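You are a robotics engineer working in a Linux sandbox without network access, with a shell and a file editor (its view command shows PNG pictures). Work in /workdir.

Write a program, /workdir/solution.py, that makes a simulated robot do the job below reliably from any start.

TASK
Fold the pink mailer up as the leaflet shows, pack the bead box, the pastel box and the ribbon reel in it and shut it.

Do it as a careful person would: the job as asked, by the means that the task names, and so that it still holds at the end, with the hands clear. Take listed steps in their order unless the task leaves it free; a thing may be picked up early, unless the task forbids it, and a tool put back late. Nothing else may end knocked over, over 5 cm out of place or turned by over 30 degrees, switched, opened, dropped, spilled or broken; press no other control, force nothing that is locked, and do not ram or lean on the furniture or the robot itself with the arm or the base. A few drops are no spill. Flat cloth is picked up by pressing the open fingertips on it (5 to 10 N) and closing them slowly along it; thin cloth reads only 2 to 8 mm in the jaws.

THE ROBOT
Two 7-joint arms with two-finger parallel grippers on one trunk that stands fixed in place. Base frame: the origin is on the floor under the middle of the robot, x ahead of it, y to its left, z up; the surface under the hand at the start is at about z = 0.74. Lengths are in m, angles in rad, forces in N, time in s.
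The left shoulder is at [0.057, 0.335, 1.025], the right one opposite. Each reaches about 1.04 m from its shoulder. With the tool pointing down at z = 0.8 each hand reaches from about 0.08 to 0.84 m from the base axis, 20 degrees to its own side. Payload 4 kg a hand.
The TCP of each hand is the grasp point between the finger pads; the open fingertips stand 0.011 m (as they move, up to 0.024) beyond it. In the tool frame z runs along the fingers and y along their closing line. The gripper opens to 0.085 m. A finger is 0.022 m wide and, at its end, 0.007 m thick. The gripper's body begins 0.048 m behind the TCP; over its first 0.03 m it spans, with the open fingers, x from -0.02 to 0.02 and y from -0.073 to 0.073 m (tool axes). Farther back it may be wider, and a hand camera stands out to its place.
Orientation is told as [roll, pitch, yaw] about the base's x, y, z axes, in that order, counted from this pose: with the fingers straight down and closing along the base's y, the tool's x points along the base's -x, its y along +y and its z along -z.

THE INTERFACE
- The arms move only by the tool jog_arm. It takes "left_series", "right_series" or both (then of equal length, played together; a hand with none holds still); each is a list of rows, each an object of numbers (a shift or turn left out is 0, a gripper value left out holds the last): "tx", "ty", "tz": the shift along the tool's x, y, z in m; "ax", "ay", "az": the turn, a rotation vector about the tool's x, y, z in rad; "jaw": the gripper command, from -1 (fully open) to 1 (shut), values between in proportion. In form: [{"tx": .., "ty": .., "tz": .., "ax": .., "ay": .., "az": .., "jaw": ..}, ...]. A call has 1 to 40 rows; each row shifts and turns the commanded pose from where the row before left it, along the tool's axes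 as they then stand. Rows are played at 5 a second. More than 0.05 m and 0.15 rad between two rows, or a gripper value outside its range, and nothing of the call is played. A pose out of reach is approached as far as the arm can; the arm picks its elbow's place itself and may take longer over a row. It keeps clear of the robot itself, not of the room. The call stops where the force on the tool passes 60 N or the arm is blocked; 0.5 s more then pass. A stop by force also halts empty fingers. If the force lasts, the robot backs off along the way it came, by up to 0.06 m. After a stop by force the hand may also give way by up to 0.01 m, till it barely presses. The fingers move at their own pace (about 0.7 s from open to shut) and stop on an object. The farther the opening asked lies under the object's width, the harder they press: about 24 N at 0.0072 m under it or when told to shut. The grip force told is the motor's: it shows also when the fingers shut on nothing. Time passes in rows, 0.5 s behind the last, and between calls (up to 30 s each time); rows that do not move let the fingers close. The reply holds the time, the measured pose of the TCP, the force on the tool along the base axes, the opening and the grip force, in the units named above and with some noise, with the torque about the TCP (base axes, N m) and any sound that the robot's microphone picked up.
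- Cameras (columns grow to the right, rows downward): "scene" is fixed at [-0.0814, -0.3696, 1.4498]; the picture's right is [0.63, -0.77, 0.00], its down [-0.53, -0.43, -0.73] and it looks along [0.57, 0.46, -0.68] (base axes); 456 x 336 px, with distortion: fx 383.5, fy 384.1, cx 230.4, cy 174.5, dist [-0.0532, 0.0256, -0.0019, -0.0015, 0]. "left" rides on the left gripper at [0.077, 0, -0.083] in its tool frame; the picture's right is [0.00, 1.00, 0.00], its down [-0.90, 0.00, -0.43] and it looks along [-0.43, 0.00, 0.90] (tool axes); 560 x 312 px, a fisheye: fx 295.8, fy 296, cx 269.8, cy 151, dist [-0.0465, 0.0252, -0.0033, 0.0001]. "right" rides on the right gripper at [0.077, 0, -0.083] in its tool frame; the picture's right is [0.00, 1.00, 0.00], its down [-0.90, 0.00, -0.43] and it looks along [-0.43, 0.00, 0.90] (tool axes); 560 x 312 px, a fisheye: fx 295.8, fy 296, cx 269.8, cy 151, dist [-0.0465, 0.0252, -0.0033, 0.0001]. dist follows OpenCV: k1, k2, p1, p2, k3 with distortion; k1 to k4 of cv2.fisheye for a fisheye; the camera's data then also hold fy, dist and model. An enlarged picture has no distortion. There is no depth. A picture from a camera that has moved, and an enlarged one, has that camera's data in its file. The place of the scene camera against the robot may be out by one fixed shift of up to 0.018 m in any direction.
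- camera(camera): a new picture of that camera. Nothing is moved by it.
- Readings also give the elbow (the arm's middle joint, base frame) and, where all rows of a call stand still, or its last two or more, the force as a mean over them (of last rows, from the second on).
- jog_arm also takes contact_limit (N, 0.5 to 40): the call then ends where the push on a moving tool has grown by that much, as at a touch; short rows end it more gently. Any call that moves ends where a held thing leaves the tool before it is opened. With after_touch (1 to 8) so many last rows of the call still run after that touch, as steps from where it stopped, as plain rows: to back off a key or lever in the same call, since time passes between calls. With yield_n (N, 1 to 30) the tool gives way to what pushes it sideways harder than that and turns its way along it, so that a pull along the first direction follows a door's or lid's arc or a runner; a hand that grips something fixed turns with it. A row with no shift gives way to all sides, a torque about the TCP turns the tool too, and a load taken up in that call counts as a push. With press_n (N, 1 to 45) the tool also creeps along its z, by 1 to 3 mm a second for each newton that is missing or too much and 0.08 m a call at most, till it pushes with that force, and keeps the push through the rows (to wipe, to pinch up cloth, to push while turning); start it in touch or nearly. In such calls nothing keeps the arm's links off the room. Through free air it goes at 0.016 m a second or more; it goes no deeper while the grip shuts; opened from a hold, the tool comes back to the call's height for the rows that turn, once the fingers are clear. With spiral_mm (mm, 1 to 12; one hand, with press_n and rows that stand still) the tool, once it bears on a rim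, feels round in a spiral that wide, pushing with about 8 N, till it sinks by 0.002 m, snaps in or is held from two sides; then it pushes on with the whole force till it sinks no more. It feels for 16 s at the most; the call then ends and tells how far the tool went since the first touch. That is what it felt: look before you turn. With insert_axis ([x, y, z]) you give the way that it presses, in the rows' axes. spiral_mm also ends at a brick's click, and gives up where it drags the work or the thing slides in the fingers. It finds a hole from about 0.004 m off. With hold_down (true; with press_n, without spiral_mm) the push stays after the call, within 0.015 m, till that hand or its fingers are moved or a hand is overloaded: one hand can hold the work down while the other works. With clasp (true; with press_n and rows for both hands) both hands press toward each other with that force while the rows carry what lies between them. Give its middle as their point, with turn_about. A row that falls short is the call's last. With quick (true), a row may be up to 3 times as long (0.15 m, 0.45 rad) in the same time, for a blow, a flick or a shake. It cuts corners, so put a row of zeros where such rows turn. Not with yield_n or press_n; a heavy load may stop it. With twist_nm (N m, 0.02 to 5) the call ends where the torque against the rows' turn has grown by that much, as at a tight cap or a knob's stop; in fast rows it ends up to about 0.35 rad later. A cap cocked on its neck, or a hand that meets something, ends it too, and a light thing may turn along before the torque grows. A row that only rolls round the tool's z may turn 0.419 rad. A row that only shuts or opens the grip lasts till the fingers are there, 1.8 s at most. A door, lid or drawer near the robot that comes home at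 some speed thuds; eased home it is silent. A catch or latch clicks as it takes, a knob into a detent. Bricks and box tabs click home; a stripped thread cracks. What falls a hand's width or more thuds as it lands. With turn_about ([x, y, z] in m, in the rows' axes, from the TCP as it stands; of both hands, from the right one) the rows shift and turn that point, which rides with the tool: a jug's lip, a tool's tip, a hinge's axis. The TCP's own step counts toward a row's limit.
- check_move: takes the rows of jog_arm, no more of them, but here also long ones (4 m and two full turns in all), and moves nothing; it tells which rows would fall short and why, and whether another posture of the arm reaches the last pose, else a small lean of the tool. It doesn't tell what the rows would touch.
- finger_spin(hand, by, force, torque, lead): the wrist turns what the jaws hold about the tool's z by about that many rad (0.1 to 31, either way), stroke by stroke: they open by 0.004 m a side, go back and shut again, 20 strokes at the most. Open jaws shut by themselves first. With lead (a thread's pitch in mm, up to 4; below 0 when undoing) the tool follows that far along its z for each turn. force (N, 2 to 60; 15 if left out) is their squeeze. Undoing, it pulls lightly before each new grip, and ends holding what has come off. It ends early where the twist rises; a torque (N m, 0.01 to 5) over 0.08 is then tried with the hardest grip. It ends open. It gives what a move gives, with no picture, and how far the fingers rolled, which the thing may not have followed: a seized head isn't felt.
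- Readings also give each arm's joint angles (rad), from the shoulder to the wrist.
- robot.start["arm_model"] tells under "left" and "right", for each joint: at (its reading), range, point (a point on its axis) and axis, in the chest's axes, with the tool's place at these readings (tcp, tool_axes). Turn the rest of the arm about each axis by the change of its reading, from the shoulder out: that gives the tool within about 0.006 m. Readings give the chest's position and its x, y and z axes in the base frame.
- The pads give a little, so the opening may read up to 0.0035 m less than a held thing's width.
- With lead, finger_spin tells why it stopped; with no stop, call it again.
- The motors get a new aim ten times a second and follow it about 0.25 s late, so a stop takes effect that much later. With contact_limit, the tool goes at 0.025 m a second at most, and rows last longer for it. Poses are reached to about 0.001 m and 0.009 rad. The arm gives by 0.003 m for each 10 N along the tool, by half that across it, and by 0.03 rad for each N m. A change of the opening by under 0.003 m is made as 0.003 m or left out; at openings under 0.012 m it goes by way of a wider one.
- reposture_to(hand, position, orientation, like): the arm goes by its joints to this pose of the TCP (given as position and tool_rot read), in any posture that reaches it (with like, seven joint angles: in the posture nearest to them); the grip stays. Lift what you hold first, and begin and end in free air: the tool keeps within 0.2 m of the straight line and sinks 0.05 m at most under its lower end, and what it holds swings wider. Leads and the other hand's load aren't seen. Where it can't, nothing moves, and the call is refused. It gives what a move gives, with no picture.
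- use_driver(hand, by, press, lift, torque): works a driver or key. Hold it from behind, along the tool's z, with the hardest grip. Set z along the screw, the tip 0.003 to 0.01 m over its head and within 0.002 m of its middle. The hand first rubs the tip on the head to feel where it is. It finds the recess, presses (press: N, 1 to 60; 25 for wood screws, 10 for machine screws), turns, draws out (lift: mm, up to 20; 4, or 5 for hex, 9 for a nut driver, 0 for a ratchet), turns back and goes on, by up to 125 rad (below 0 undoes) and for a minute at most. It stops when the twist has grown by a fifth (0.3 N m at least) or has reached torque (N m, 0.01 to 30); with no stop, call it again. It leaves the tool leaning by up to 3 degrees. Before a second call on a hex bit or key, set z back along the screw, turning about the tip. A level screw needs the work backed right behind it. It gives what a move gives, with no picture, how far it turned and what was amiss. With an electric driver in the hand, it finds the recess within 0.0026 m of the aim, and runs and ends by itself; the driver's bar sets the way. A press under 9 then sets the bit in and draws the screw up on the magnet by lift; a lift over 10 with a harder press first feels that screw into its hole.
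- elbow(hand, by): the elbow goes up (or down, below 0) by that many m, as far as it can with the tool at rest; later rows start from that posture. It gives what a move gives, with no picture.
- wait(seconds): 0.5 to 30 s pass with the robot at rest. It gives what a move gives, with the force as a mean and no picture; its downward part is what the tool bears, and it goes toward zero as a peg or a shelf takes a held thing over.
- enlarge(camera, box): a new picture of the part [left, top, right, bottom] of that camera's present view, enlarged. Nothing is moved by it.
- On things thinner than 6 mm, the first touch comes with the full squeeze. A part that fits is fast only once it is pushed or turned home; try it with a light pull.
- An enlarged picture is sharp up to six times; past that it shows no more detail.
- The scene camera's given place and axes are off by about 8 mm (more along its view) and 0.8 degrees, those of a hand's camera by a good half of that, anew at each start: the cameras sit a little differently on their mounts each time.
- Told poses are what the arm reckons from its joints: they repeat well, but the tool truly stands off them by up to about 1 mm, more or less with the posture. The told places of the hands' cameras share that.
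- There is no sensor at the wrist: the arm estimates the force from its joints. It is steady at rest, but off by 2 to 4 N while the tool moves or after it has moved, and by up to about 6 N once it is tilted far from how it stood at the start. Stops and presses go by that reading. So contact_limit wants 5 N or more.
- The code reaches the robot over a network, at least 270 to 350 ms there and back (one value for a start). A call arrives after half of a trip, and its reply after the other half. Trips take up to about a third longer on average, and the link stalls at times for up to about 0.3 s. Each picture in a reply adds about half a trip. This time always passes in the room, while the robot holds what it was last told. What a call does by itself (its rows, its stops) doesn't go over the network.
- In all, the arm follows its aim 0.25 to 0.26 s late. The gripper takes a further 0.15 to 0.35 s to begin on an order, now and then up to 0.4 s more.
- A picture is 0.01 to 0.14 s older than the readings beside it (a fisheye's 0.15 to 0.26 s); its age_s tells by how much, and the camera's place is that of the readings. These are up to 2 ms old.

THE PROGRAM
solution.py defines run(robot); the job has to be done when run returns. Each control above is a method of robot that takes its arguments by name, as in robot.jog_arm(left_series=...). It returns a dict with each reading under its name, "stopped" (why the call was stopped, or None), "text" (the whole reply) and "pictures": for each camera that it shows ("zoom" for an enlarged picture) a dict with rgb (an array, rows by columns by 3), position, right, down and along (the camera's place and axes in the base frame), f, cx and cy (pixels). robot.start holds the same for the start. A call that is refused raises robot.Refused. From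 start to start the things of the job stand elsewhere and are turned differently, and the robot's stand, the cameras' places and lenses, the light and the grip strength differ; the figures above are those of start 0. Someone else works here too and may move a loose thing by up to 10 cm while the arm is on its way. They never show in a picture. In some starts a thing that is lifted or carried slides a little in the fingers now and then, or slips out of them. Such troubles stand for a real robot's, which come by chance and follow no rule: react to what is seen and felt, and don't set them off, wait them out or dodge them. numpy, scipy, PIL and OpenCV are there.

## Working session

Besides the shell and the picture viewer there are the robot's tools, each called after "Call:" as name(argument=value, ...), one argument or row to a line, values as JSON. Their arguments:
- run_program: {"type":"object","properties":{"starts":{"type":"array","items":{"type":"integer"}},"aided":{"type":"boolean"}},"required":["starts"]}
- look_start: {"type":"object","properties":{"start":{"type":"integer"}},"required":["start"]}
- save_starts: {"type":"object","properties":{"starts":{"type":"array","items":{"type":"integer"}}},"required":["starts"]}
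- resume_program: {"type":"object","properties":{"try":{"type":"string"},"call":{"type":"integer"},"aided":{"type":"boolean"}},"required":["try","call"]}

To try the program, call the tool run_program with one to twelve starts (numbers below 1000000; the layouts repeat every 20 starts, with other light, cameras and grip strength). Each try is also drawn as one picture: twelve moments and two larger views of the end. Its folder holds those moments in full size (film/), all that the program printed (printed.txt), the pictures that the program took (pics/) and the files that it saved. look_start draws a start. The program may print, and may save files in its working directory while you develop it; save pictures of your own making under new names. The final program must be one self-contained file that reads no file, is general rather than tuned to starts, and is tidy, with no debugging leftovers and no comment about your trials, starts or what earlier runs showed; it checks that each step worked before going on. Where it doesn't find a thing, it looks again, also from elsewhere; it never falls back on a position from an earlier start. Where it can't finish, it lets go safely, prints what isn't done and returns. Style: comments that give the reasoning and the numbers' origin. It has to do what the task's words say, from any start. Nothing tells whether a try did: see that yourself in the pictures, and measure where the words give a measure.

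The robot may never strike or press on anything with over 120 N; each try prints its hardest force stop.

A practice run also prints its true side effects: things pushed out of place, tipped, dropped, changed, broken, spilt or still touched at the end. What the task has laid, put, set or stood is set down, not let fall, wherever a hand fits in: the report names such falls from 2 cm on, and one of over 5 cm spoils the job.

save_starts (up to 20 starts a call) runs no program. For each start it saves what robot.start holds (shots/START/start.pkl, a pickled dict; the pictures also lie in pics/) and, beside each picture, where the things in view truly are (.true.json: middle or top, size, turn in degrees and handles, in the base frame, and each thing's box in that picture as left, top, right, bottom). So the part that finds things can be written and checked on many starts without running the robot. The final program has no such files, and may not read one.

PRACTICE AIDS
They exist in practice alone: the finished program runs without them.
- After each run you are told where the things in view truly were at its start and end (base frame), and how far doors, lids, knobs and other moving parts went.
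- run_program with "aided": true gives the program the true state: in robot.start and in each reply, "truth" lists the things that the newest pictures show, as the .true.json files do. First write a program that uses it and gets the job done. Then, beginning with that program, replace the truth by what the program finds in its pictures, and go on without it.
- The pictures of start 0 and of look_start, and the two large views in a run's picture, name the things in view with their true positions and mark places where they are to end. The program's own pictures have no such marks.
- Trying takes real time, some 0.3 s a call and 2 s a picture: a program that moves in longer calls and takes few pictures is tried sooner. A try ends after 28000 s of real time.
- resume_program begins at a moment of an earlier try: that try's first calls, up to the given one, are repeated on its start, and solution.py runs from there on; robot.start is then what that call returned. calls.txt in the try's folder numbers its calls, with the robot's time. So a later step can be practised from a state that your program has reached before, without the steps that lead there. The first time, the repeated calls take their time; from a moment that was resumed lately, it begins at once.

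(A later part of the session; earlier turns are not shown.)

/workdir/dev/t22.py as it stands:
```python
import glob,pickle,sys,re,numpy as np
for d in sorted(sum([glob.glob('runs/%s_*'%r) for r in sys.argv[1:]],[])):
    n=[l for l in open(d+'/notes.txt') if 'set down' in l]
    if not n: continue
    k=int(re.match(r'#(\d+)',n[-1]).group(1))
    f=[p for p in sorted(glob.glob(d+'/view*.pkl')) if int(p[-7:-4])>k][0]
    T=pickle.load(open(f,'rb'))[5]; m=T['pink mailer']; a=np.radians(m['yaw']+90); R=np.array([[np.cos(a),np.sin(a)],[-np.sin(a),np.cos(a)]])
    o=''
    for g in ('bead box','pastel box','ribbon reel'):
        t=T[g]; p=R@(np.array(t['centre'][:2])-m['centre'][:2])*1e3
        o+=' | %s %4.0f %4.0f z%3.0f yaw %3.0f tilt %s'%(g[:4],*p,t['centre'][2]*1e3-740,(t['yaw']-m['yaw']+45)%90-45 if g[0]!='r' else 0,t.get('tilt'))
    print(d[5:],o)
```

View /tmp/w.png

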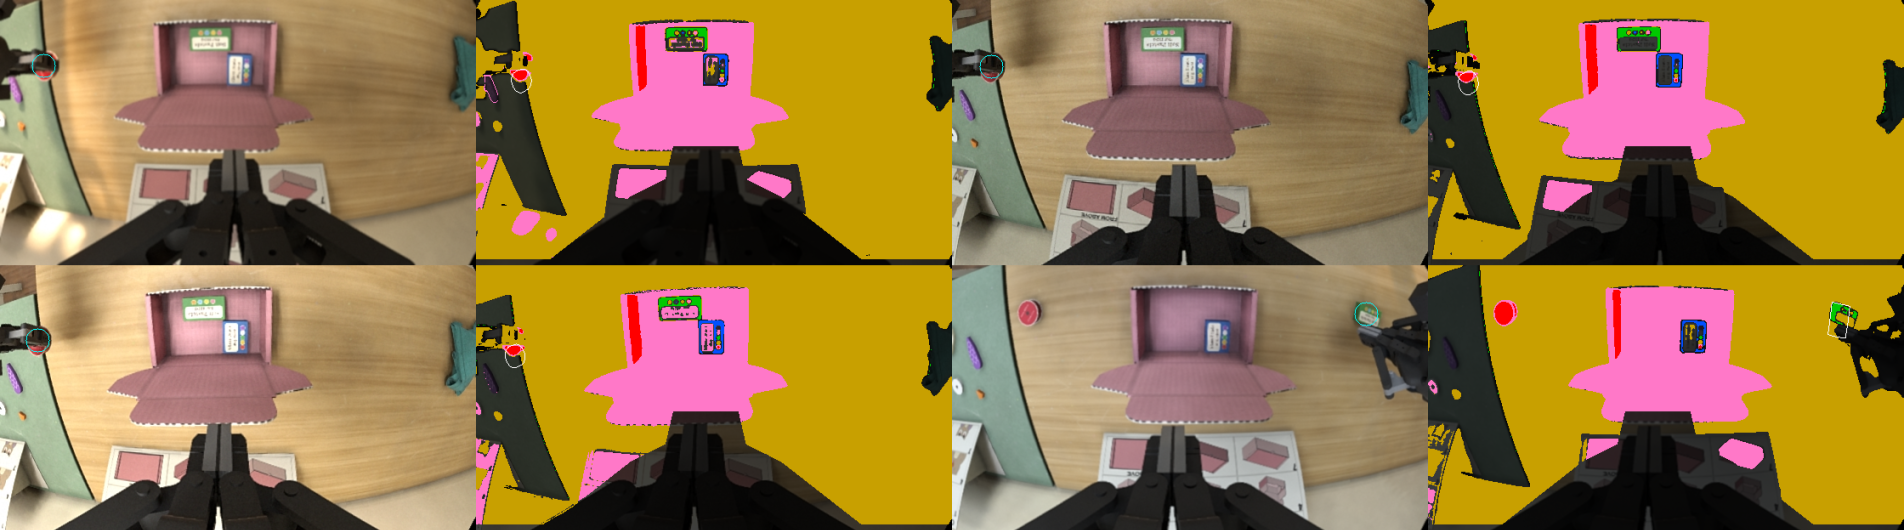

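```bash
cd /workdir && grep -n "over_inner" -B3 -A3 src/c_fold.py | sed -n 1,14p
```

```text
367-        self.work(own=[astride_shut(28, 0)], step=2)
368-        self.work(own=[astride_shut(19, 0)], step=2)
369-        self.work(own=[astride_shut(18, 13)] * 3 + [astride_shut(12, 13)], step=2)
370:        over_inner = pose(x, OUTER_Y - (INNER_Y - TOP_Y), RIM + 11)
371:        self.go(own=[astride_shut(12, 30)] * 3 + [astride_shut(80, 30)] + [over_inner] * 3)
372-        self.note("eased")
373:        self.arms.feel(own, self.box.base(shifted(over_inner, z=-22), self.side), 15)
374-        self.note("pressed")
375-        self.let_go("own", 60)
376-        # Each tab clicks as it locks.
```

```bash
cd /workdir; cat dev/final.sh; sed -n 335,420p src/c_fold.py
```

```text
#!/bin/bash
# builds the tidy single file
cd /workdir; cat src/[a-z]_*.py | grep -v '^\s*self\.note(' > solution.py; python3 -m py_compile solution.py; grep -n "note" solution.py
            # The mailer is tipped by its front wall, and put down with the flap on a finger.
            under = pose(x, 192, 27, 15, (0, 56))
            self.go(own=[shifted(under, y=55, z=60), shifted(under, y=55)])
            self.work(other=[swung(grip, vec(0, -OUTER_Y, 0), (1, 0, 0), 15)])
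            self.work(own=[under])
            self.work(other=[grip])
            self.note("under")
            # Set down as it was taken up, the mailer pushes back with a few newtons only.
            if self.arms.force[self.hand("other")][2] > 12:
                raise Trouble("the front wall has turned in the fingers")
            self.work(own=[touching(*face(a, 0), 15 - a / 6, (0, ramp(a, (30, 60, 90), (56, 52, 40)))) for a in range(30, 91, 10)], step=15)
            self.work(own=[touching(*face(90, a), 0, (0, 40 - a / 4)) for a in (10, 20, 30, 40)], step=8)
            self.work(own=[astride(55, 26, 8)] * 3 + [astride(a, 22, s) for a, s in ((65, 10), (75, 9), (85, 6), (95, 2))], step=6)
        else:
            # A flap that has sprung open again is curled, and is scooped up with open jaws.
            def behind_wall(y, z, lean, gap):
                return with_point((0, gap / 2, 0), (x, y, z), 0, (0, lean), gap)

            self.go(own=[behind_wall(170, 90, 50, 80), behind_wall(160, 34, 50, 80)])
            self.work(other=[grip], own=[behind_wall(125, 38, 45, 75), behind_wall(105, 42, 32, 65), astride(95, 22, 2)], step=8)
        self.note("95")
        # The jaws close step by step. The tabs would strike the floor short of their slots, so
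        # over the last 30 degrees the fingers rise and drag the inner wall up with them.
        for a in range(105, 176, 10):
            reach = ramp(a, (95, 145, 175), (40, 48, 32))
            self.work(own=[astride(a, ramp(a, (95, 165), (20, 2)), 0.5, reach)] * 2, step=3)
        self.work(own=[astride_shut(z, 0) for z in (33, 34, 35, 36, 37)], step=3)
        self.note("shut gap %.1f" % self.at("own")[6])
        # Two walls with the ears between them are three layers of card.
        if self.at("own")[6] < 2.4 * CARD:
            raise Trouble("the two walls are not both between the fingers")
        # Shut, they drag the tabs down into the slots; a push from above on the inner wall drives them home.
        self.work(own=[astride_shut(28, 0)], step=2)
        self.work(own=[astride_shut(19, 0)], step=2)
        self.work(own=[astride_shut(18, 13)] * 3 + [astride_shut(12, 13)], step=2)
        over_inner = pose(x, OUTER_Y - (INNER_Y - TOP_Y), RIM + 11)
        self.go(own=[astride_shut(12, 30)] * 3 + [astride_shut(80, 30)] + [over_inner] * 3)
        self.note("eased")
        self.arms.feel(own, self.box.base(shifted(over_inner, z=-22), self.side), 15)
        self.note("pressed")
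        self.let_go("own", 60)
        # Each tab clicks as it locks.
        self.clicks[own] += self.arms.heard.count("click")
        self.box.folds.update({own + " " + part: 90 for part in ("outer", "top", "inner")})
        if self.clicks[own] >= 2:
            self.box.folds.update({"front": 90, "back": 90, own + " front ear": 90, own + " back ear": 90})
        self.unpinch()

    def take(self, good, grip):
        """Grips a good and lifts it just over the others. The pose is in the base frame."""
        hand, width = self.hand("own"), grip[6]
        wide = min(width + 24, 85)
        opened = withdrawn(grip, tip_length(width) - tip_length(wide), wide)
        self.arms.travel({hand: [shifted(opened, z=45)] * 2 + [shifted(opened, z=22)]})
        if self.arms.feel(hand, opened, 8):
            raise Trouble("a finger came down on something")
        # The grip is at its hardest from 7.2 mm under the width; the pads give by up to 3.5 mm.
        self.arms.play({hand: [shifted(grip, gap=width - 9)] * 3})
        self.note("gripped %.1f" % self.arms.at[hand][6])
        if abs(self.arms.at[hand][6] - width) > 4.5:
            raise Trouble("the %s is not square between the fingers" % good.name)
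        self.arms.holding[hand] = width - 6
        good.place = None
        self.arms.travel({hand: [shifted(grip, z=32 - good.raised, gap=width - 9)]})

    def set_down(self, down, play):
        """Lowers a held good till it touches, and opens by play mm a side. The pose is in the base frame."""
        hand = self.hand("own")
        if not self.arms.feel(hand, shifted(down, z=-7)):
            raise Trouble("nothing was felt under what was to be set down")
        self.note("set down %.1f" % (self.arms.at[hand][2] - down[2]))
        del self.arms.holding[hand]
        loose = shifted(self.arms.at[hand], z=1.5, gap=down[6] + 9 + 2 * play)
        self.arms.travel({hand: [loose] * 3 + [withdrawn(loose, 28)]})

    def round_the_lid(self, hand, p):
        """The way from a pose (base frame) to beside the box, clear of its walls and of the lid's wings.

        The wings reach out to y = 135, and a leaning hand with its camera needs 145 mm to turn round.
        """
        side = SIDE[hand]
        out = 280 - (p[1] - self.box.y) * side
        return [shifted(p, y=max(out, 0) * side), shifted(p, x=self.box.x - 20 - p[0], y=out * side)]

    def in_berth(self, good):
        """The pose in which a held good stands on the floor, in the frame of the side being worked on."""
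```

```bash
cd /workdir; grep -n "OUTER_Y\|INNER_Y\|TOP_Y" src/*.py | head -30; wc src/*.py solution.py; ls runs | tail -15; grep -n "top" dev/t22.py dev/t23.py | head
```

```text
src/a_base.py:316:EAR_Y, WING_Y, OUTER_Y, TOP_Y, INNER_Y, FLAP_Y = 90.0, 82.0, 93.3, 156.3, 163.1, 222.5
src/a_base.py:333:    inner = [(56, INNER_Y), (53, FLAP_Y), (42, FLAP_Y), (41, 226), (21, 226), (20, FLAP_Y)]
src/a_base.py:335:        "floor": (None, (0, 0), (0, 1, 0), both([(-WALL_X, OUTER_Y), (WALL_X, OUTER_Y)])),
src/a_base.py:346:        table[name + " outer"] = ("floor", (0, s * OUTER_Y), axis, across([(60, OUTER_Y), (60, TOP_Y)], s))
src/a_base.py:347:        table[name + " top"] = (name + " outer", (0, s * TOP_Y), axis, across([(58, TOP_Y), (58, INNER_Y)], s))
src/a_base.py:348:        table[name + " inner"] = (name + " top", (0, s * INNER_Y), axis, across(inner, s))
src/c_fold.py:317:            return outer_face("left inner", x, INNER_Y + reach, folds)
src/c_fold.py:322:            gap = (OUTER_Y + 2 + slack - point[1]) / cos(lean)
src/c_fold.py:338:            self.work(other=[swung(grip, vec(0, -OUTER_Y, 0), (1, 0, 0), 15)])
src/c_fold.py:370:        over_inner = pose(x, OUTER_Y - (INNER_Y - TOP_Y), RIM + 11)
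   390   2440  16873 src/a_base.py
   439   3121  23754 src/b_see.py
   546   3677  28449 src/c_fold.py
   449   2886  24041 src/d_job.py
     4      3     38 src/z_run.py
  1788  11899  90938 solution.py
  3616  24026 184093 total
051_start410
051_start411
052_start406
053_start412
053_start413
053_start414
053_start415
053_start416
053_start417
053_start418
053_start419
053_start421
053_start422
053_start426
053_start429
dev/t23.py:17:                top=T['pink mailer %s wall top'%h]['now']
dev/t23.py:18:                if top>70: o+=' | %s y%.1f z%.1f aimz %.1f f%.0f top %.1f'%(h[0],abs(a[1]+off[1]-M[1]),a[2]+off[2]-740,a[2]-740,f[2],top)
dev/t23.py:20:    print(d[5:],o,' | end',T['pink mailer right wall top']['now'],T['pink mailer left wall top']['now'])
```

```bash
cd /workdir; cat dev/t23.py; for r in 049 050; do python3 dev/t23.py $r; done 2>&1 | cut -c1-220 | head -40
```

```text
import glob,pickle,sys,re,numpy as np
for d in sorted(sum([glob.glob('runs/%s_*'%r) for r in sys.argv[1:]],[])):
    L=open(d+'/log.txt').read().split('\n'); N=open(d+'/notes.txt').read().split('\n')
    views=sorted(glob.glob(d+'/view*.pkl'))
    o=''
    for l in N:
        m=re.match(r'#(\d+) pressed',l)
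        if not m: continue
        k=int(m.group(1))
        row=[x for x in L if x.startswith('%d t='%k)][0]; prev=[x for x in L if x.startswith('%d t='%(k-1))][0]
        P=row.split(' | ')
        M=[float(x) for x in re.match(r'M (\S+),(\S+),',P[2]).groups()]
        for h,p in zip(('left','right'),P[:2]):
            a=np.array(re.search(r'aim \[(.*?)\]',p).group(1).split(),float); off=np.array(re.search(r'off \[(.*?)\]',p).group(1).split(),float); f=np.array(re.search(r' f \[(.*?)\]',p).group(1).split(),float)
            if abs(a[1]-M[1])>70:
                T=pickle.load(open([v for v in views if int(v[-7:-4])>k][0],'rb'))[5]
                top=T['pink mailer %s wall top'%h]['now']
                if top>70: o+=' | %s y%.1f z%.1f aimz %.1f f%.0f top %.1f'%(h[0],abs(a[1]+off[1]-M[1]),a[2]+off[2]-740,a[2]-740,f[2],top)
    T=pickle.load(open(views[-1],'rb'))[5]
    print(d[5:],o,' | end',T['pink mailer right wall top']['now'],T['pink mailer left wall top']['now'])
049_start320  | r y87.8 z66.3 aimz 54.1 f-1 top 88.8 | l y90.9 z66.8 aimz 54.1 f2 top 85.2  | end 88.4 87.8
049_start322  | r y90.2 z67.1 aimz 54.4 f2 top 86.0 | l y88.4 z66.7 aimz 54.4 f2 top 86.4  | end 86.1 86.6
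049_start323  | r y88.4 z66.5 aimz 55.3 f0 top 86.0 | l y91.1 z66.7 aimz 55.3 f3 top 86.0  | end 86.0 90.1
049_start324  | r y89.9 z66.8 aimz 56.0 f0 top 86.0 | l y92.1 z67.6 aimz 56.0 f1 top 82.4  | end 86.0 84.4
049_start326  | r y88.8 z66.5 aimz 54.5 f1 top 85.9 | l y88.7 z66.7 aimz 54.5 f1 top 86.7  | end 85.9 87.1
049_start329  | r y89.4 z66.6 aimz 55.2 f1 top 86.0 | l y91.6 z66.6 aimz 55.2 f2 top 86.7  | end 86.0 89.2
049_start330  | r y88.8 z66.6 aimz 54.6 f1 top 85.2 | l y90.3 z66.6 aimz 54.6 f2 top 86.6  | end 85.3 91.5
049_start331  | r y87.8 z67.0 aimz 55.0 f1 top 83.5 | l y90.4 z66.2 aimz 55.0 f2 top 86.3  | end 83.6 92.8
049_start332  | r y91.9 z66.8 aimz 55.5 f1 top 83.8 | l y90.5 z67.2 aimz 55.5 f1 top 84.5  | end 84.0 84.7
049_start335  | r y90.9 z66.8 aimz 54.9 f3 top 82.2 | l y89.8 z66.8 aimz 54.9 f0 top 84.9  | end 82.5 92.8
049_start336  | r y91.3 z66.7 aimz 56.1 f3 top 81.6 | l y93.4 z66.7 aimz 56.1 f4 top 82.8  | end 81.7 83.0
049_start337  | r y88.2 z66.1 aimz 54.1 f2 top 88.5 | l y89.0 z66.4 aimz 54.1 f1 top 86.8  | end 88.2 86.9
050_start321  | r y87.7 z66.3 aimz 55.0 f1 top 87.9 | l y86.4 z68.2 aimz 55.0 f2 top 71.8 | l y86.3 z66.7 aimz 55.0 f-0 top 87.4  | end 87.5 92.8
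050_start325  | r y84.5 z65.8 aimz 54.7 f1 top 92.9 | l y86.3 z66.5 aimz 54.7 f3 top 89.0  | end 92.3 92.8
050_start327  | r y86.7 z66.7 aimz 55.5 f3 top 86.0 | l y86.7 z66.5 aimz 55.5 f4 top 87.9  | end 85.8 87.8
050_start328  | r y86.3 z66.5 aimz 55.2 f3 top 87.2 | l y87.6 z66.8 aimz 55.2 f3 top 84.5  | end 87.0 84.7
050_start333  | r y86.0 z66.6 aimz 55.2 f0 top 87.9 | l y84.6 z65.8 aimz 55.2 f3 top 93.8  | end 87.5 94.0
050_start334  | r y87.4 z66.7 aimz 55.0 f3 top 86.5 | l y87.1 z65.9 aimz 55.0 f1 top 91.7  | end 86.3 92.9
050_start338  | r y86.5 z66.0 aimz 55.9 f2 top 91.7 | l y87.4 z66.5 aimz 55.9 f1 top 87.5  | end 91.1 87.5
050_start339  | r y84.7 z65.8 aimz 53.9 f-0 top 88.0 | l y86.6 z66.8 aimz 53.9 f-1 top 87.4  | end 87.8 91.7
050_start344  | r y85.9 z65.7 aimz 55.0 f1 top 92.9 | l y85.6 z66.4 aimz 55.0 f0 top 91.0  | end 92.1 92.8
050_start349  | r y86.2 z66.2 aimz 54.6 f2 top 89.2 | l y87.5 z66.2 aimz 54.6 f2 top 89.3  | end 88.8 92.7
050_start351  | r y87.3 z66.8 aimz 55.0 f2 top 86.2 | l y86.2 z66.5 aimz 55.0 f4 top 88.5  | end 86.1 88.3
050_start356  | r y87.2 z66.1 aimz 54.4 f1 top 85.5 | l y86.6 z66.2 aimz 54.4 f2 top 91.8  | end 85.5 92.7
```

```bash
cd /workdir; cat src/a_base.py
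```

```text
"""Folds the pink mailer, packs the bead box, the pastel box and the ribbon reel, and shuts it.

The order is the leaflet's: front and back wall, the four ears, the two rolled side walls, and,
once the goods are in, the tuck flap, the wings and the lid.

Card springs back: a crease that is bent to some angle and held there for a few seconds comes to
rest at about 0.6 of it. So each flap is bent far past where it belongs, and then stays there by
itself. One hand can thus do all the bending while the other holds the mailer.

After each step a hand's camera looks down, a model of the mailer's panels is fitted to the
picture, and the step is done over unless the fit shows that it has worked.
"""
import contextlib
import copy
import re

import numpy as np
import cv2
from scipy import ndimage, optimize
from scipy.spatial import cKDTree
from scipy.spatial.transform import Rotation

# All lengths in this file are mm and all angles degrees; metres and radians appear only in Arms.
HANDS = ("left", "right")
SIDE = {"left": 1, "right": -1}
OTHER = {"left": "right", "right": "left"}
FINGERS_DOWN = np.diag([-1.0, 1.0, -1.0])
SHOULDER = np.array([57.0, 335.0, 1025.0])


class Trouble(Exception):
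    """What is seen or felt shows that a step has not worked."""


def vec(*parts):
    return np.array(parts, float)


def sin(a):
    return np.sin(np.radians(a))


def cos(a):
    return np.cos(np.radians(a))


def wrap(a):
    return (a + 180) % 360 - 180


def turned(axis, angle):
    return Rotation.from_rotvec(np.asarray(axis, float) * angle, degrees=True).as_matrix()


def yawed(angle):
    return turned((0, 0, 1), angle)


# ---------------------------------------------------------------------------------------------
# Hand poses
#
# A pose is [x, y, z, yaw, lean_x, lean_y, gap]: the point midway between the fingertips' ends,
# the turn about the fingers, how far the wrist is tipped toward +x and +y, and the opening.
# Yaw is not wrapped, so that going from pose to pose winds the wrist the way it can go.
# At yaw 0 the jaws close along y and the camera is on the robot's side.
# ---------------------------------------------------------------------------------------------

def pose(x, y, z, yaw=0, lean=(0, 0), gap=0):
    return vec(x, y, z, yaw, lean[0], lean[1], gap)


def axes(p):
    """The tool's axes, as columns."""
    return turned((-p[5], p[4], 0), 1) @ yawed(p[3]) @ FINGERS_DOWN


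def attitude(tool_axes, near_yaw):
    """Yaw and lean of given tool axes."""
    up = -tool_axes[:, 2]
    lean = up[:2] / max(np.hypot(*up[:2]), 1e-9) * np.degrees(np.arctan2(np.hypot(*up[:2]), up[2]))
    flat = turned((-lean[1], lean[0], 0), -1) @ tool_axes @ FINGERS_DOWN
    return vec(near_yaw + wrap(np.degrees(np.arctan2(flat[1, 0], flat[0, 0])) - near_yaw), *lean)


def tip_length(gap):
    """The fingers swing on 57 mm links: their ends lie 23.6 mm beyond the TCP when shut, 11 open."""
    return np.sqrt(57.15 ** 2 - (max(gap, 0) / 2 - 6.3) ** 2) - 33.2


def shifted(p, x=0, y=0, z=0, gap=None):
    q = p + vec(x, y, z, 0, 0, 0, 0)
    if gap is not None:
        q[6] = gap
    return q


def withdrawn(p, by, gap=None):
    """The pose drawn back along the fingers."""
    return shifted(p, *(-by * axes(p)[:, 2]), gap=gap)


def swung(p, about, axis, angle):
    """The pose turned about a line."""
    turn = turned(axis, angle)
    return vec(*(about + turn @ (p[:3] - about)), *attitude(turn @ axes(p), p[3]), p[6])


def mirrored(p, side):
    """Steps are written for the left side (side 1) and mirrored for the right (-1)."""
    return p * vec(1, side, 1, side, 1, side, 1)


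def with_point(local, at, yaw=0, lean=(0, 0), gap=0):
    """The pose that puts a point of the fingers (tool axes, from between their ends) at a place."""
    p = pose(*at, yaw, lean, gap)
    return shifted(p, *(-axes(p) @ np.asarray(local, float)))


# The shut fingers' end is 22 x 14 mm; 5.5 mm behind it their backs make it 25 mm thick.
TIP_CORNERS = np.array([(x, s * y, z) for x in (-11, 11) for s in (-1, 1) for y, z in ((7, 0), (12.5, -5.5))])


def touching(point, normal, yaw=0, lean=(0, 0)):
    """The pose in which the shut fingertips just touch a face (normal pointing out) over a point."""
    p = pose(*point, yaw, lean)
    return shifted(p, *(normal * np.max(-TIP_CORNERS @ axes(p).T @ normal)))


def hand_balls(p):
    """Middles and radii of balls that together cover fingers, links, body, camera and wrist.

    The sizes are the gripper's given ones and, farther back, those that the scene camera shows.
    """
    jaw = p[6] / 2 + 6
    balls = np.array([(x, s * y, -back, radius) for s in (-1, 1) for x, y, back, radius in (
        (0, jaw, 8, 12), (0, jaw, 28, 12), (0, jaw + 12, 55, 20), (0, 52, 82, 22), (0, 0, 125, 42),
        (75, 0, 120, 26), (-38, 0, 125, 24), (45, 25, 175, 36), (0, 0, 178, 47), (0, 0, 230, 47))])
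    return balls[:, :3] @ axes(p).T + p[:3], balls[:, 3]


def wrist_span(p, side):
    """The wrist lies 333 mm up the hand. It can be 245 to 735 mm from its shoulder."""
    return np.linalg.norm(withdrawn(p, 333)[:3] - SHOULDER * (1, side, 1))


def ramp(t, knots, values):
    """Piecewise linear blend of values (numbers or tuples) given at the knots."""
    values = np.asarray(values, float)
    if values.ndim == 1:
        return float(np.interp(t, knots, values))
    return np.array([np.interp(t, knots, column) for column in values.T])


class Arms:
    """Plays poses (base frame) on the robot and keeps its latest readings.

    Rows are steps from the commanded pose, which is kept in aim; the measured one is in at.
    For a hand that holds something, holding gives the gap under which that thing must be gone.
    """

    def __init__(self, robot):
        self.robot = robot
        self.aim = {h: pose(0, 0, 0) for h in HANDS}
        self.at, self.force, self.joints, self.holding = {}, {}, {}, {}
        self.heard = ""
        self.read(robot.start)
        self.aim = {h: self.at[h].copy() for h in HANDS}

    def read(self, reply):
        self.heard += reply.get("heard", "")
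        for h in HANDS:
            if h + "_position" in reply:
                tool = Rotation.from_euler("xyz", reply[h + "_tool_rot"]).as_matrix() @ FINGERS_DOWN
                gap = 1000 * reply[h + "_finger_gap"]
                tips = 1000 * np.array(reply[h + "_position"]) + tool[:, 2] * tip_length(gap)
                self.at[h] = vec(*tips, *attitude(tool, self.aim[h][3]), gap)
                self.force[h], self.joints[h] = np.array(reply[h + "_force"]), reply[h + "_joint angles"]
        return reply

    @staticmethod
    def tcp(p):
        tool = axes(p)
        return p[:3] - tool[:, 2] * tip_length(p[6]), tool

    def row(self, a, b):
        """The row of jog_arm that leads from one pose to another."""
        (p, tool), (q, then) = self.tcp(a), self.tcp(b)
        values = [*(tool.T @ (q - p) / 1000), *Rotation.from_matrix(tool.T @ then).as_rotvec(),
                  np.clip(1 - b[6] / 42.5, -1, 1)]
        return {k: float(v) for k, v in zip(("tx", "ty", "tz", "ax", "ay", "az", "jaw"), values)}

    def pieces(self, a, b, step, turn):
        """How many rows lead from a to b. A pure roll may turn 0.419 rad a row instead of 0.15."""
        d = b - a
        if np.abs(d[[0, 1, 2, 4, 5, 6]]).max() < 1e-6:
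            return max(1, int(np.ceil(abs(d[3]) / (2.7 * turn))))
        for n in range(1, 400):
            rows = [self.row(a + d * t, a + d * (t + 1 / n)) for t in (0, 0.5 - 0.5 / n, 1 - 1 / n)]
            longest = 1000 * max(np.linalg.norm([r["tx"], r["ty"], r["tz"]]) for r in rows)
            widest = np.degrees(max(np.linalg.norm([r["ax"], r["ay"], r["az"]]) for r in rows))
            if abs(d[3]) / n < 20 and longest <= step and widest <= turn:
                break
        return n

    def play(self, ways, step=40, turn=7.5, **options):
        """Moves hands through lists of poses, in step with each other. Returns why it stopped, if so.

        A row covers at most step mm and turn degrees, which sets the speed. A pose that is
        repeated gives the fingers 0.2 s more to open or shut.
        """
        length = max(len(w) for w in ways.values())
        ways = {h: [self.aim[h]] + list(w) + [w[-1]] * (length - len(w)) for h, w in ways.items()}
        paths = {h: [w[0]] for h, w in ways.items()}
        for i in range(length):
            n = max(self.pieces(w[i], w[i + 1], step, turn) for w in ways.values())
            for h, w in ways.items():
                paths[h] += [w[i] + (w[i + 1] - w[i]) * (k + 1) / n for k in range(n)]
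        paths = {h: p[1:] for h, p in paths.items()}
        while any(paths.values()):
            rows = {h + "_series": [self.row(a, b) for a, b in zip([self.aim[h]] + p, p[:40])] for h, p in paths.items()}
            reply = self.robot.jog_arm(**rows, **options)
            stopped, done = reply["stopped"], 40
            # Card that slides along a closing finger passes for a lost grip: the move just goes on.
            if stopped and "left the tool" in stopped:
                stopped, done = None, int(re.search(r"row (\d+)", stopped).group(1))
            for h, path in paths.items():
                self.aim[h] = path[:done][-1].copy()
            self.read(reply)
            for h in paths:
                if reply["stopped"] or "press_n" in options:
                    self.settle(h, 1)
                paths[h] = paths[h][done:]
            self.check_grips()
            if stopped:
                return stopped
        return None

    def check_grips(self):
        for hand, least in list(self.holding.items()):
            if self.at[hand][6] < least:
                del self.holding[hand]
                raise Trouble("the %s hand has lost its hold" % hand)

    def settle(self, hand, share):
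        """Takes the reached pose for the commanded one, which the robot resets at stops and limits."""
        self.aim[hand][:6] += share * (self.at[hand] - self.aim[hand])[:6]

    def travel(self, ways, step=40):
        """A move that ends in free air, where the reached pose shows the true command.

        Poses are reached to about 1 mm; a larger miss means that the arm was held at a limit.
        """
        for _ in range(3):
            stopped = self.play(ways, step)
            off = {h: np.linalg.norm(self.at[h][:3] - w[-1][:3]) for h, w in ways.items()}
            for h in ways:
                self.settle(h, 1 if off[h] > 2 else 0.4)
            if stopped:
                raise Trouble("a move was stopped: " + stopped)
            ways = {h: w[-1:] for h, w in ways.items() if off[h] > 2.5}
            if not ways:
                return
        raise Trouble("a pose is out of reach")

    def straighten(self, hand, p):
        """Goes to a pose in the usual elbow-up posture, with the wrist wound as the yaw says, if it can."""
        position, tool = self.tcp(shifted(p, gap=self.at[hand][6]))
        # These are about the joint angles of a hand that points down over its half of the table.
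        like = [-0.5, 0.5, -0.85, 1.5, 0.35, 1.25, float(2.7 - np.radians(SIDE[hand] * p[3]))]
        with contextlib.suppress(self.robot.Refused):
            reply = self.robot.reposture_to(
                hand=hand, position=[float(c) / 1000 for c in position], like=like,
                orientation=[float(c) for c in Rotation.from_matrix(tool @ FINGERS_DOWN).as_euler("xyz")])
            self.aim[hand][:6] = p[:6]
            self.read(reply)
            self.settle(hand, 0.4)

    def flipped(self, hand):
        """Whether the wrist of a hand that points down is bent the unusual way.

        That can happen wherever it passes straight, and leaves the last joint half a turn from
        where the moves count on it.
        """
        return self.joints[hand][5] < 0

    def feel(self, hand, target, limit=6):
        """Moves toward a pose until something is touched; tells whether that happened.

        The force reading wanders by up to 4 N in motion, hence a limit of 6 N or more.
        """
        return bool(self.play({hand: [target]}, step=4, contact_limit=limit))

    def press(self, hand, newtons):
        """Presses straight down and keeps doing so while the other hand works."""
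        down = [float(c) for c in axes(self.aim[hand]).T @ vec(0, 0, -1)]
        self.play({hand: [self.aim[hand].copy()] * 3}, press_n=newtons, hold_down=True, insert_axis=down)

    def wait(self, seconds):
        self.read(self.robot.wait(seconds=seconds))

    def picture(self, camera):
        return self.read(self.robot.camera(camera=camera))["pictures"][camera]


# ---------------------------------------------------------------------------------------------
# The mailer
#
# Its frame lies on the table under the middle of the floor panel, x toward the lid, y to the
# left. The outline was measured on overhead pictures of the flat blank. The card is 3 mm thick
# and hinges in its middle plane.
# ---------------------------------------------------------------------------------------------

CARD = 3.0
# Where in the flat blank each panel's crease lies, and where the blank ends.
WALL_X, LID_X, TUCK_X, END_X = 58.8, 122.0, 236.1, 291.0
EAR_Y, WING_Y, OUTER_Y, TOP_Y, INNER_Y, FLAP_Y = 90.0, 82.0, 93.3, 156.3, 163.1, 222.5
# The height of the folded walls over the table.
RIM = 66.0


def panel_table():
    """name: (parent, a point of the hinge, its axis, outline in the flat blank)"""
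    def both(half):
        return half + [(x, -y) for x, y in half[::-1]]

    def across(half, side):
        return [(x, y * side) for x, y in half + [(-x, y) for x, y in half[::-1]]]

    notch = [(-LID_X + 10 * cos(a), 10 * sin(a)) for a in (90, 60, 30, 0)]
    corner = [(END_X - 22 + 22 * cos(a), 55 + 22 * sin(a)) for a in (90, 67.5, 45, 22.5, 0)]
    ear = [(120.5, 90), (118.5, 119), (104, 144), (66, 144), (62, 140), (61.5, 90)]
    wing = [(124, 82), (131, 103), (148, 121), (172, 135), (209, 135), (228, 82)]
    inner = [(56, INNER_Y), (53, FLAP_Y), (42, FLAP_Y), (41, 226), (21, 226), (20, FLAP_Y)]
    table = {
        "floor": (None, (0, 0), (0, 1, 0), both([(-WALL_X, OUTER_Y), (WALL_X, OUTER_Y)])),
        "front": ("floor", (-WALL_X, 0), (0, 1, 0), both([(-WALL_X, EAR_Y), (-LID_X, EAR_Y)] + notch)),
        "back": ("floor", (WALL_X, 0), (0, -1, 0), both([(WALL_X, EAR_Y), (LID_X, EAR_Y)])),
        "lid": ("back", (LID_X, 0), (0, -1, 0), both([(LID_X, WING_Y), (TUCK_X, WING_Y)])),
        "tuck": ("lid", (TUCK_X, 0), (0, -1, 0), both([(TUCK_X, 77)] + corner)),
    }
    for name, s in SIDE.items():
        axis = (s, 0, 0)
        table[name + " front ear"] = ("front", (0, s * EAR_Y), axis, [(-x, s * y) for x, y in ear])
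        table[name + " back ear"] = ("back", (0, s * EAR_Y), axis, [(x, s * y) for x, y in ear])
        table[name + " wing"] = ("lid", (0, s * WING_Y), axis, [(x, s * y) for x, y in wing])
        table[name + " outer"] = ("floor", (0, s * OUTER_Y), axis, across([(60, OUTER_Y), (60, TOP_Y)], s))
        table[name + " top"] = (name + " outer", (0, s * TOP_Y), axis, across([(58, TOP_Y), (58, INNER_Y)], s))
        table[name + " inner"] = (name + " top", (0, s * INNER_Y), axis, across(inner, s))
    return table


PANELS = panel_table()


def panel_places(folds):
    """Turn and shift of each panel, from the flat blank to the mailer folded by these angles."""
    places = {}
    for name, (parent, point, axis, _) in PANELS.items():
        turn, shift = places[parent] if parent else (np.eye(3), np.zeros(3))
        hinge, fold = vec(*point, CARD / 2), turned(axis, folds.get(name, 0))
        places[name] = (turn @ fold, turn @ (hinge - fold @ hinge) + shift)
    return places


def outer_face(name, x, y, folds):
    """Where a point of the blank's underside is once folded, and the way that face then looks."""
    turn, shift = panel_places(folds)[name]
    return turn @ vec(x, y, 0) + shift, -turn[:, 2]


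class Mailer:
    """Where the mailer is taken to stand, and the angle of each crease (0 flat, 90 as in the shut box)."""

    def __init__(self, x, y, yaw, table):
        self.x, self.y, self.yaw, self.table = x, y, yaw, table
        self.folds = dict.fromkeys(PANELS, 0)

    def point(self, points):
        return np.asarray(points, float) @ yawed(self.yaw).T + (self.x, self.y, self.table)

    def base(self, p, side=1):
        """A pose in the mailer's frame as one in the base frame."""
        p = mirrored(p, side)
        return vec(*self.point(p[:3]), p[3] + self.yaw, *(yawed(self.yaw)[:2, :2] @ p[4:6]), p[6])

    def local(self, p, side=1):
        """A pose in the base frame as one in the mailer's frame."""
        back = yawed(-self.yaw)
        return mirrored(vec(*(back @ (p[:3] - (self.x, self.y, self.table))), p[3] - self.yaw,
                            *(back[:2, :2] @ p[4:6]), p[6]), side)
```

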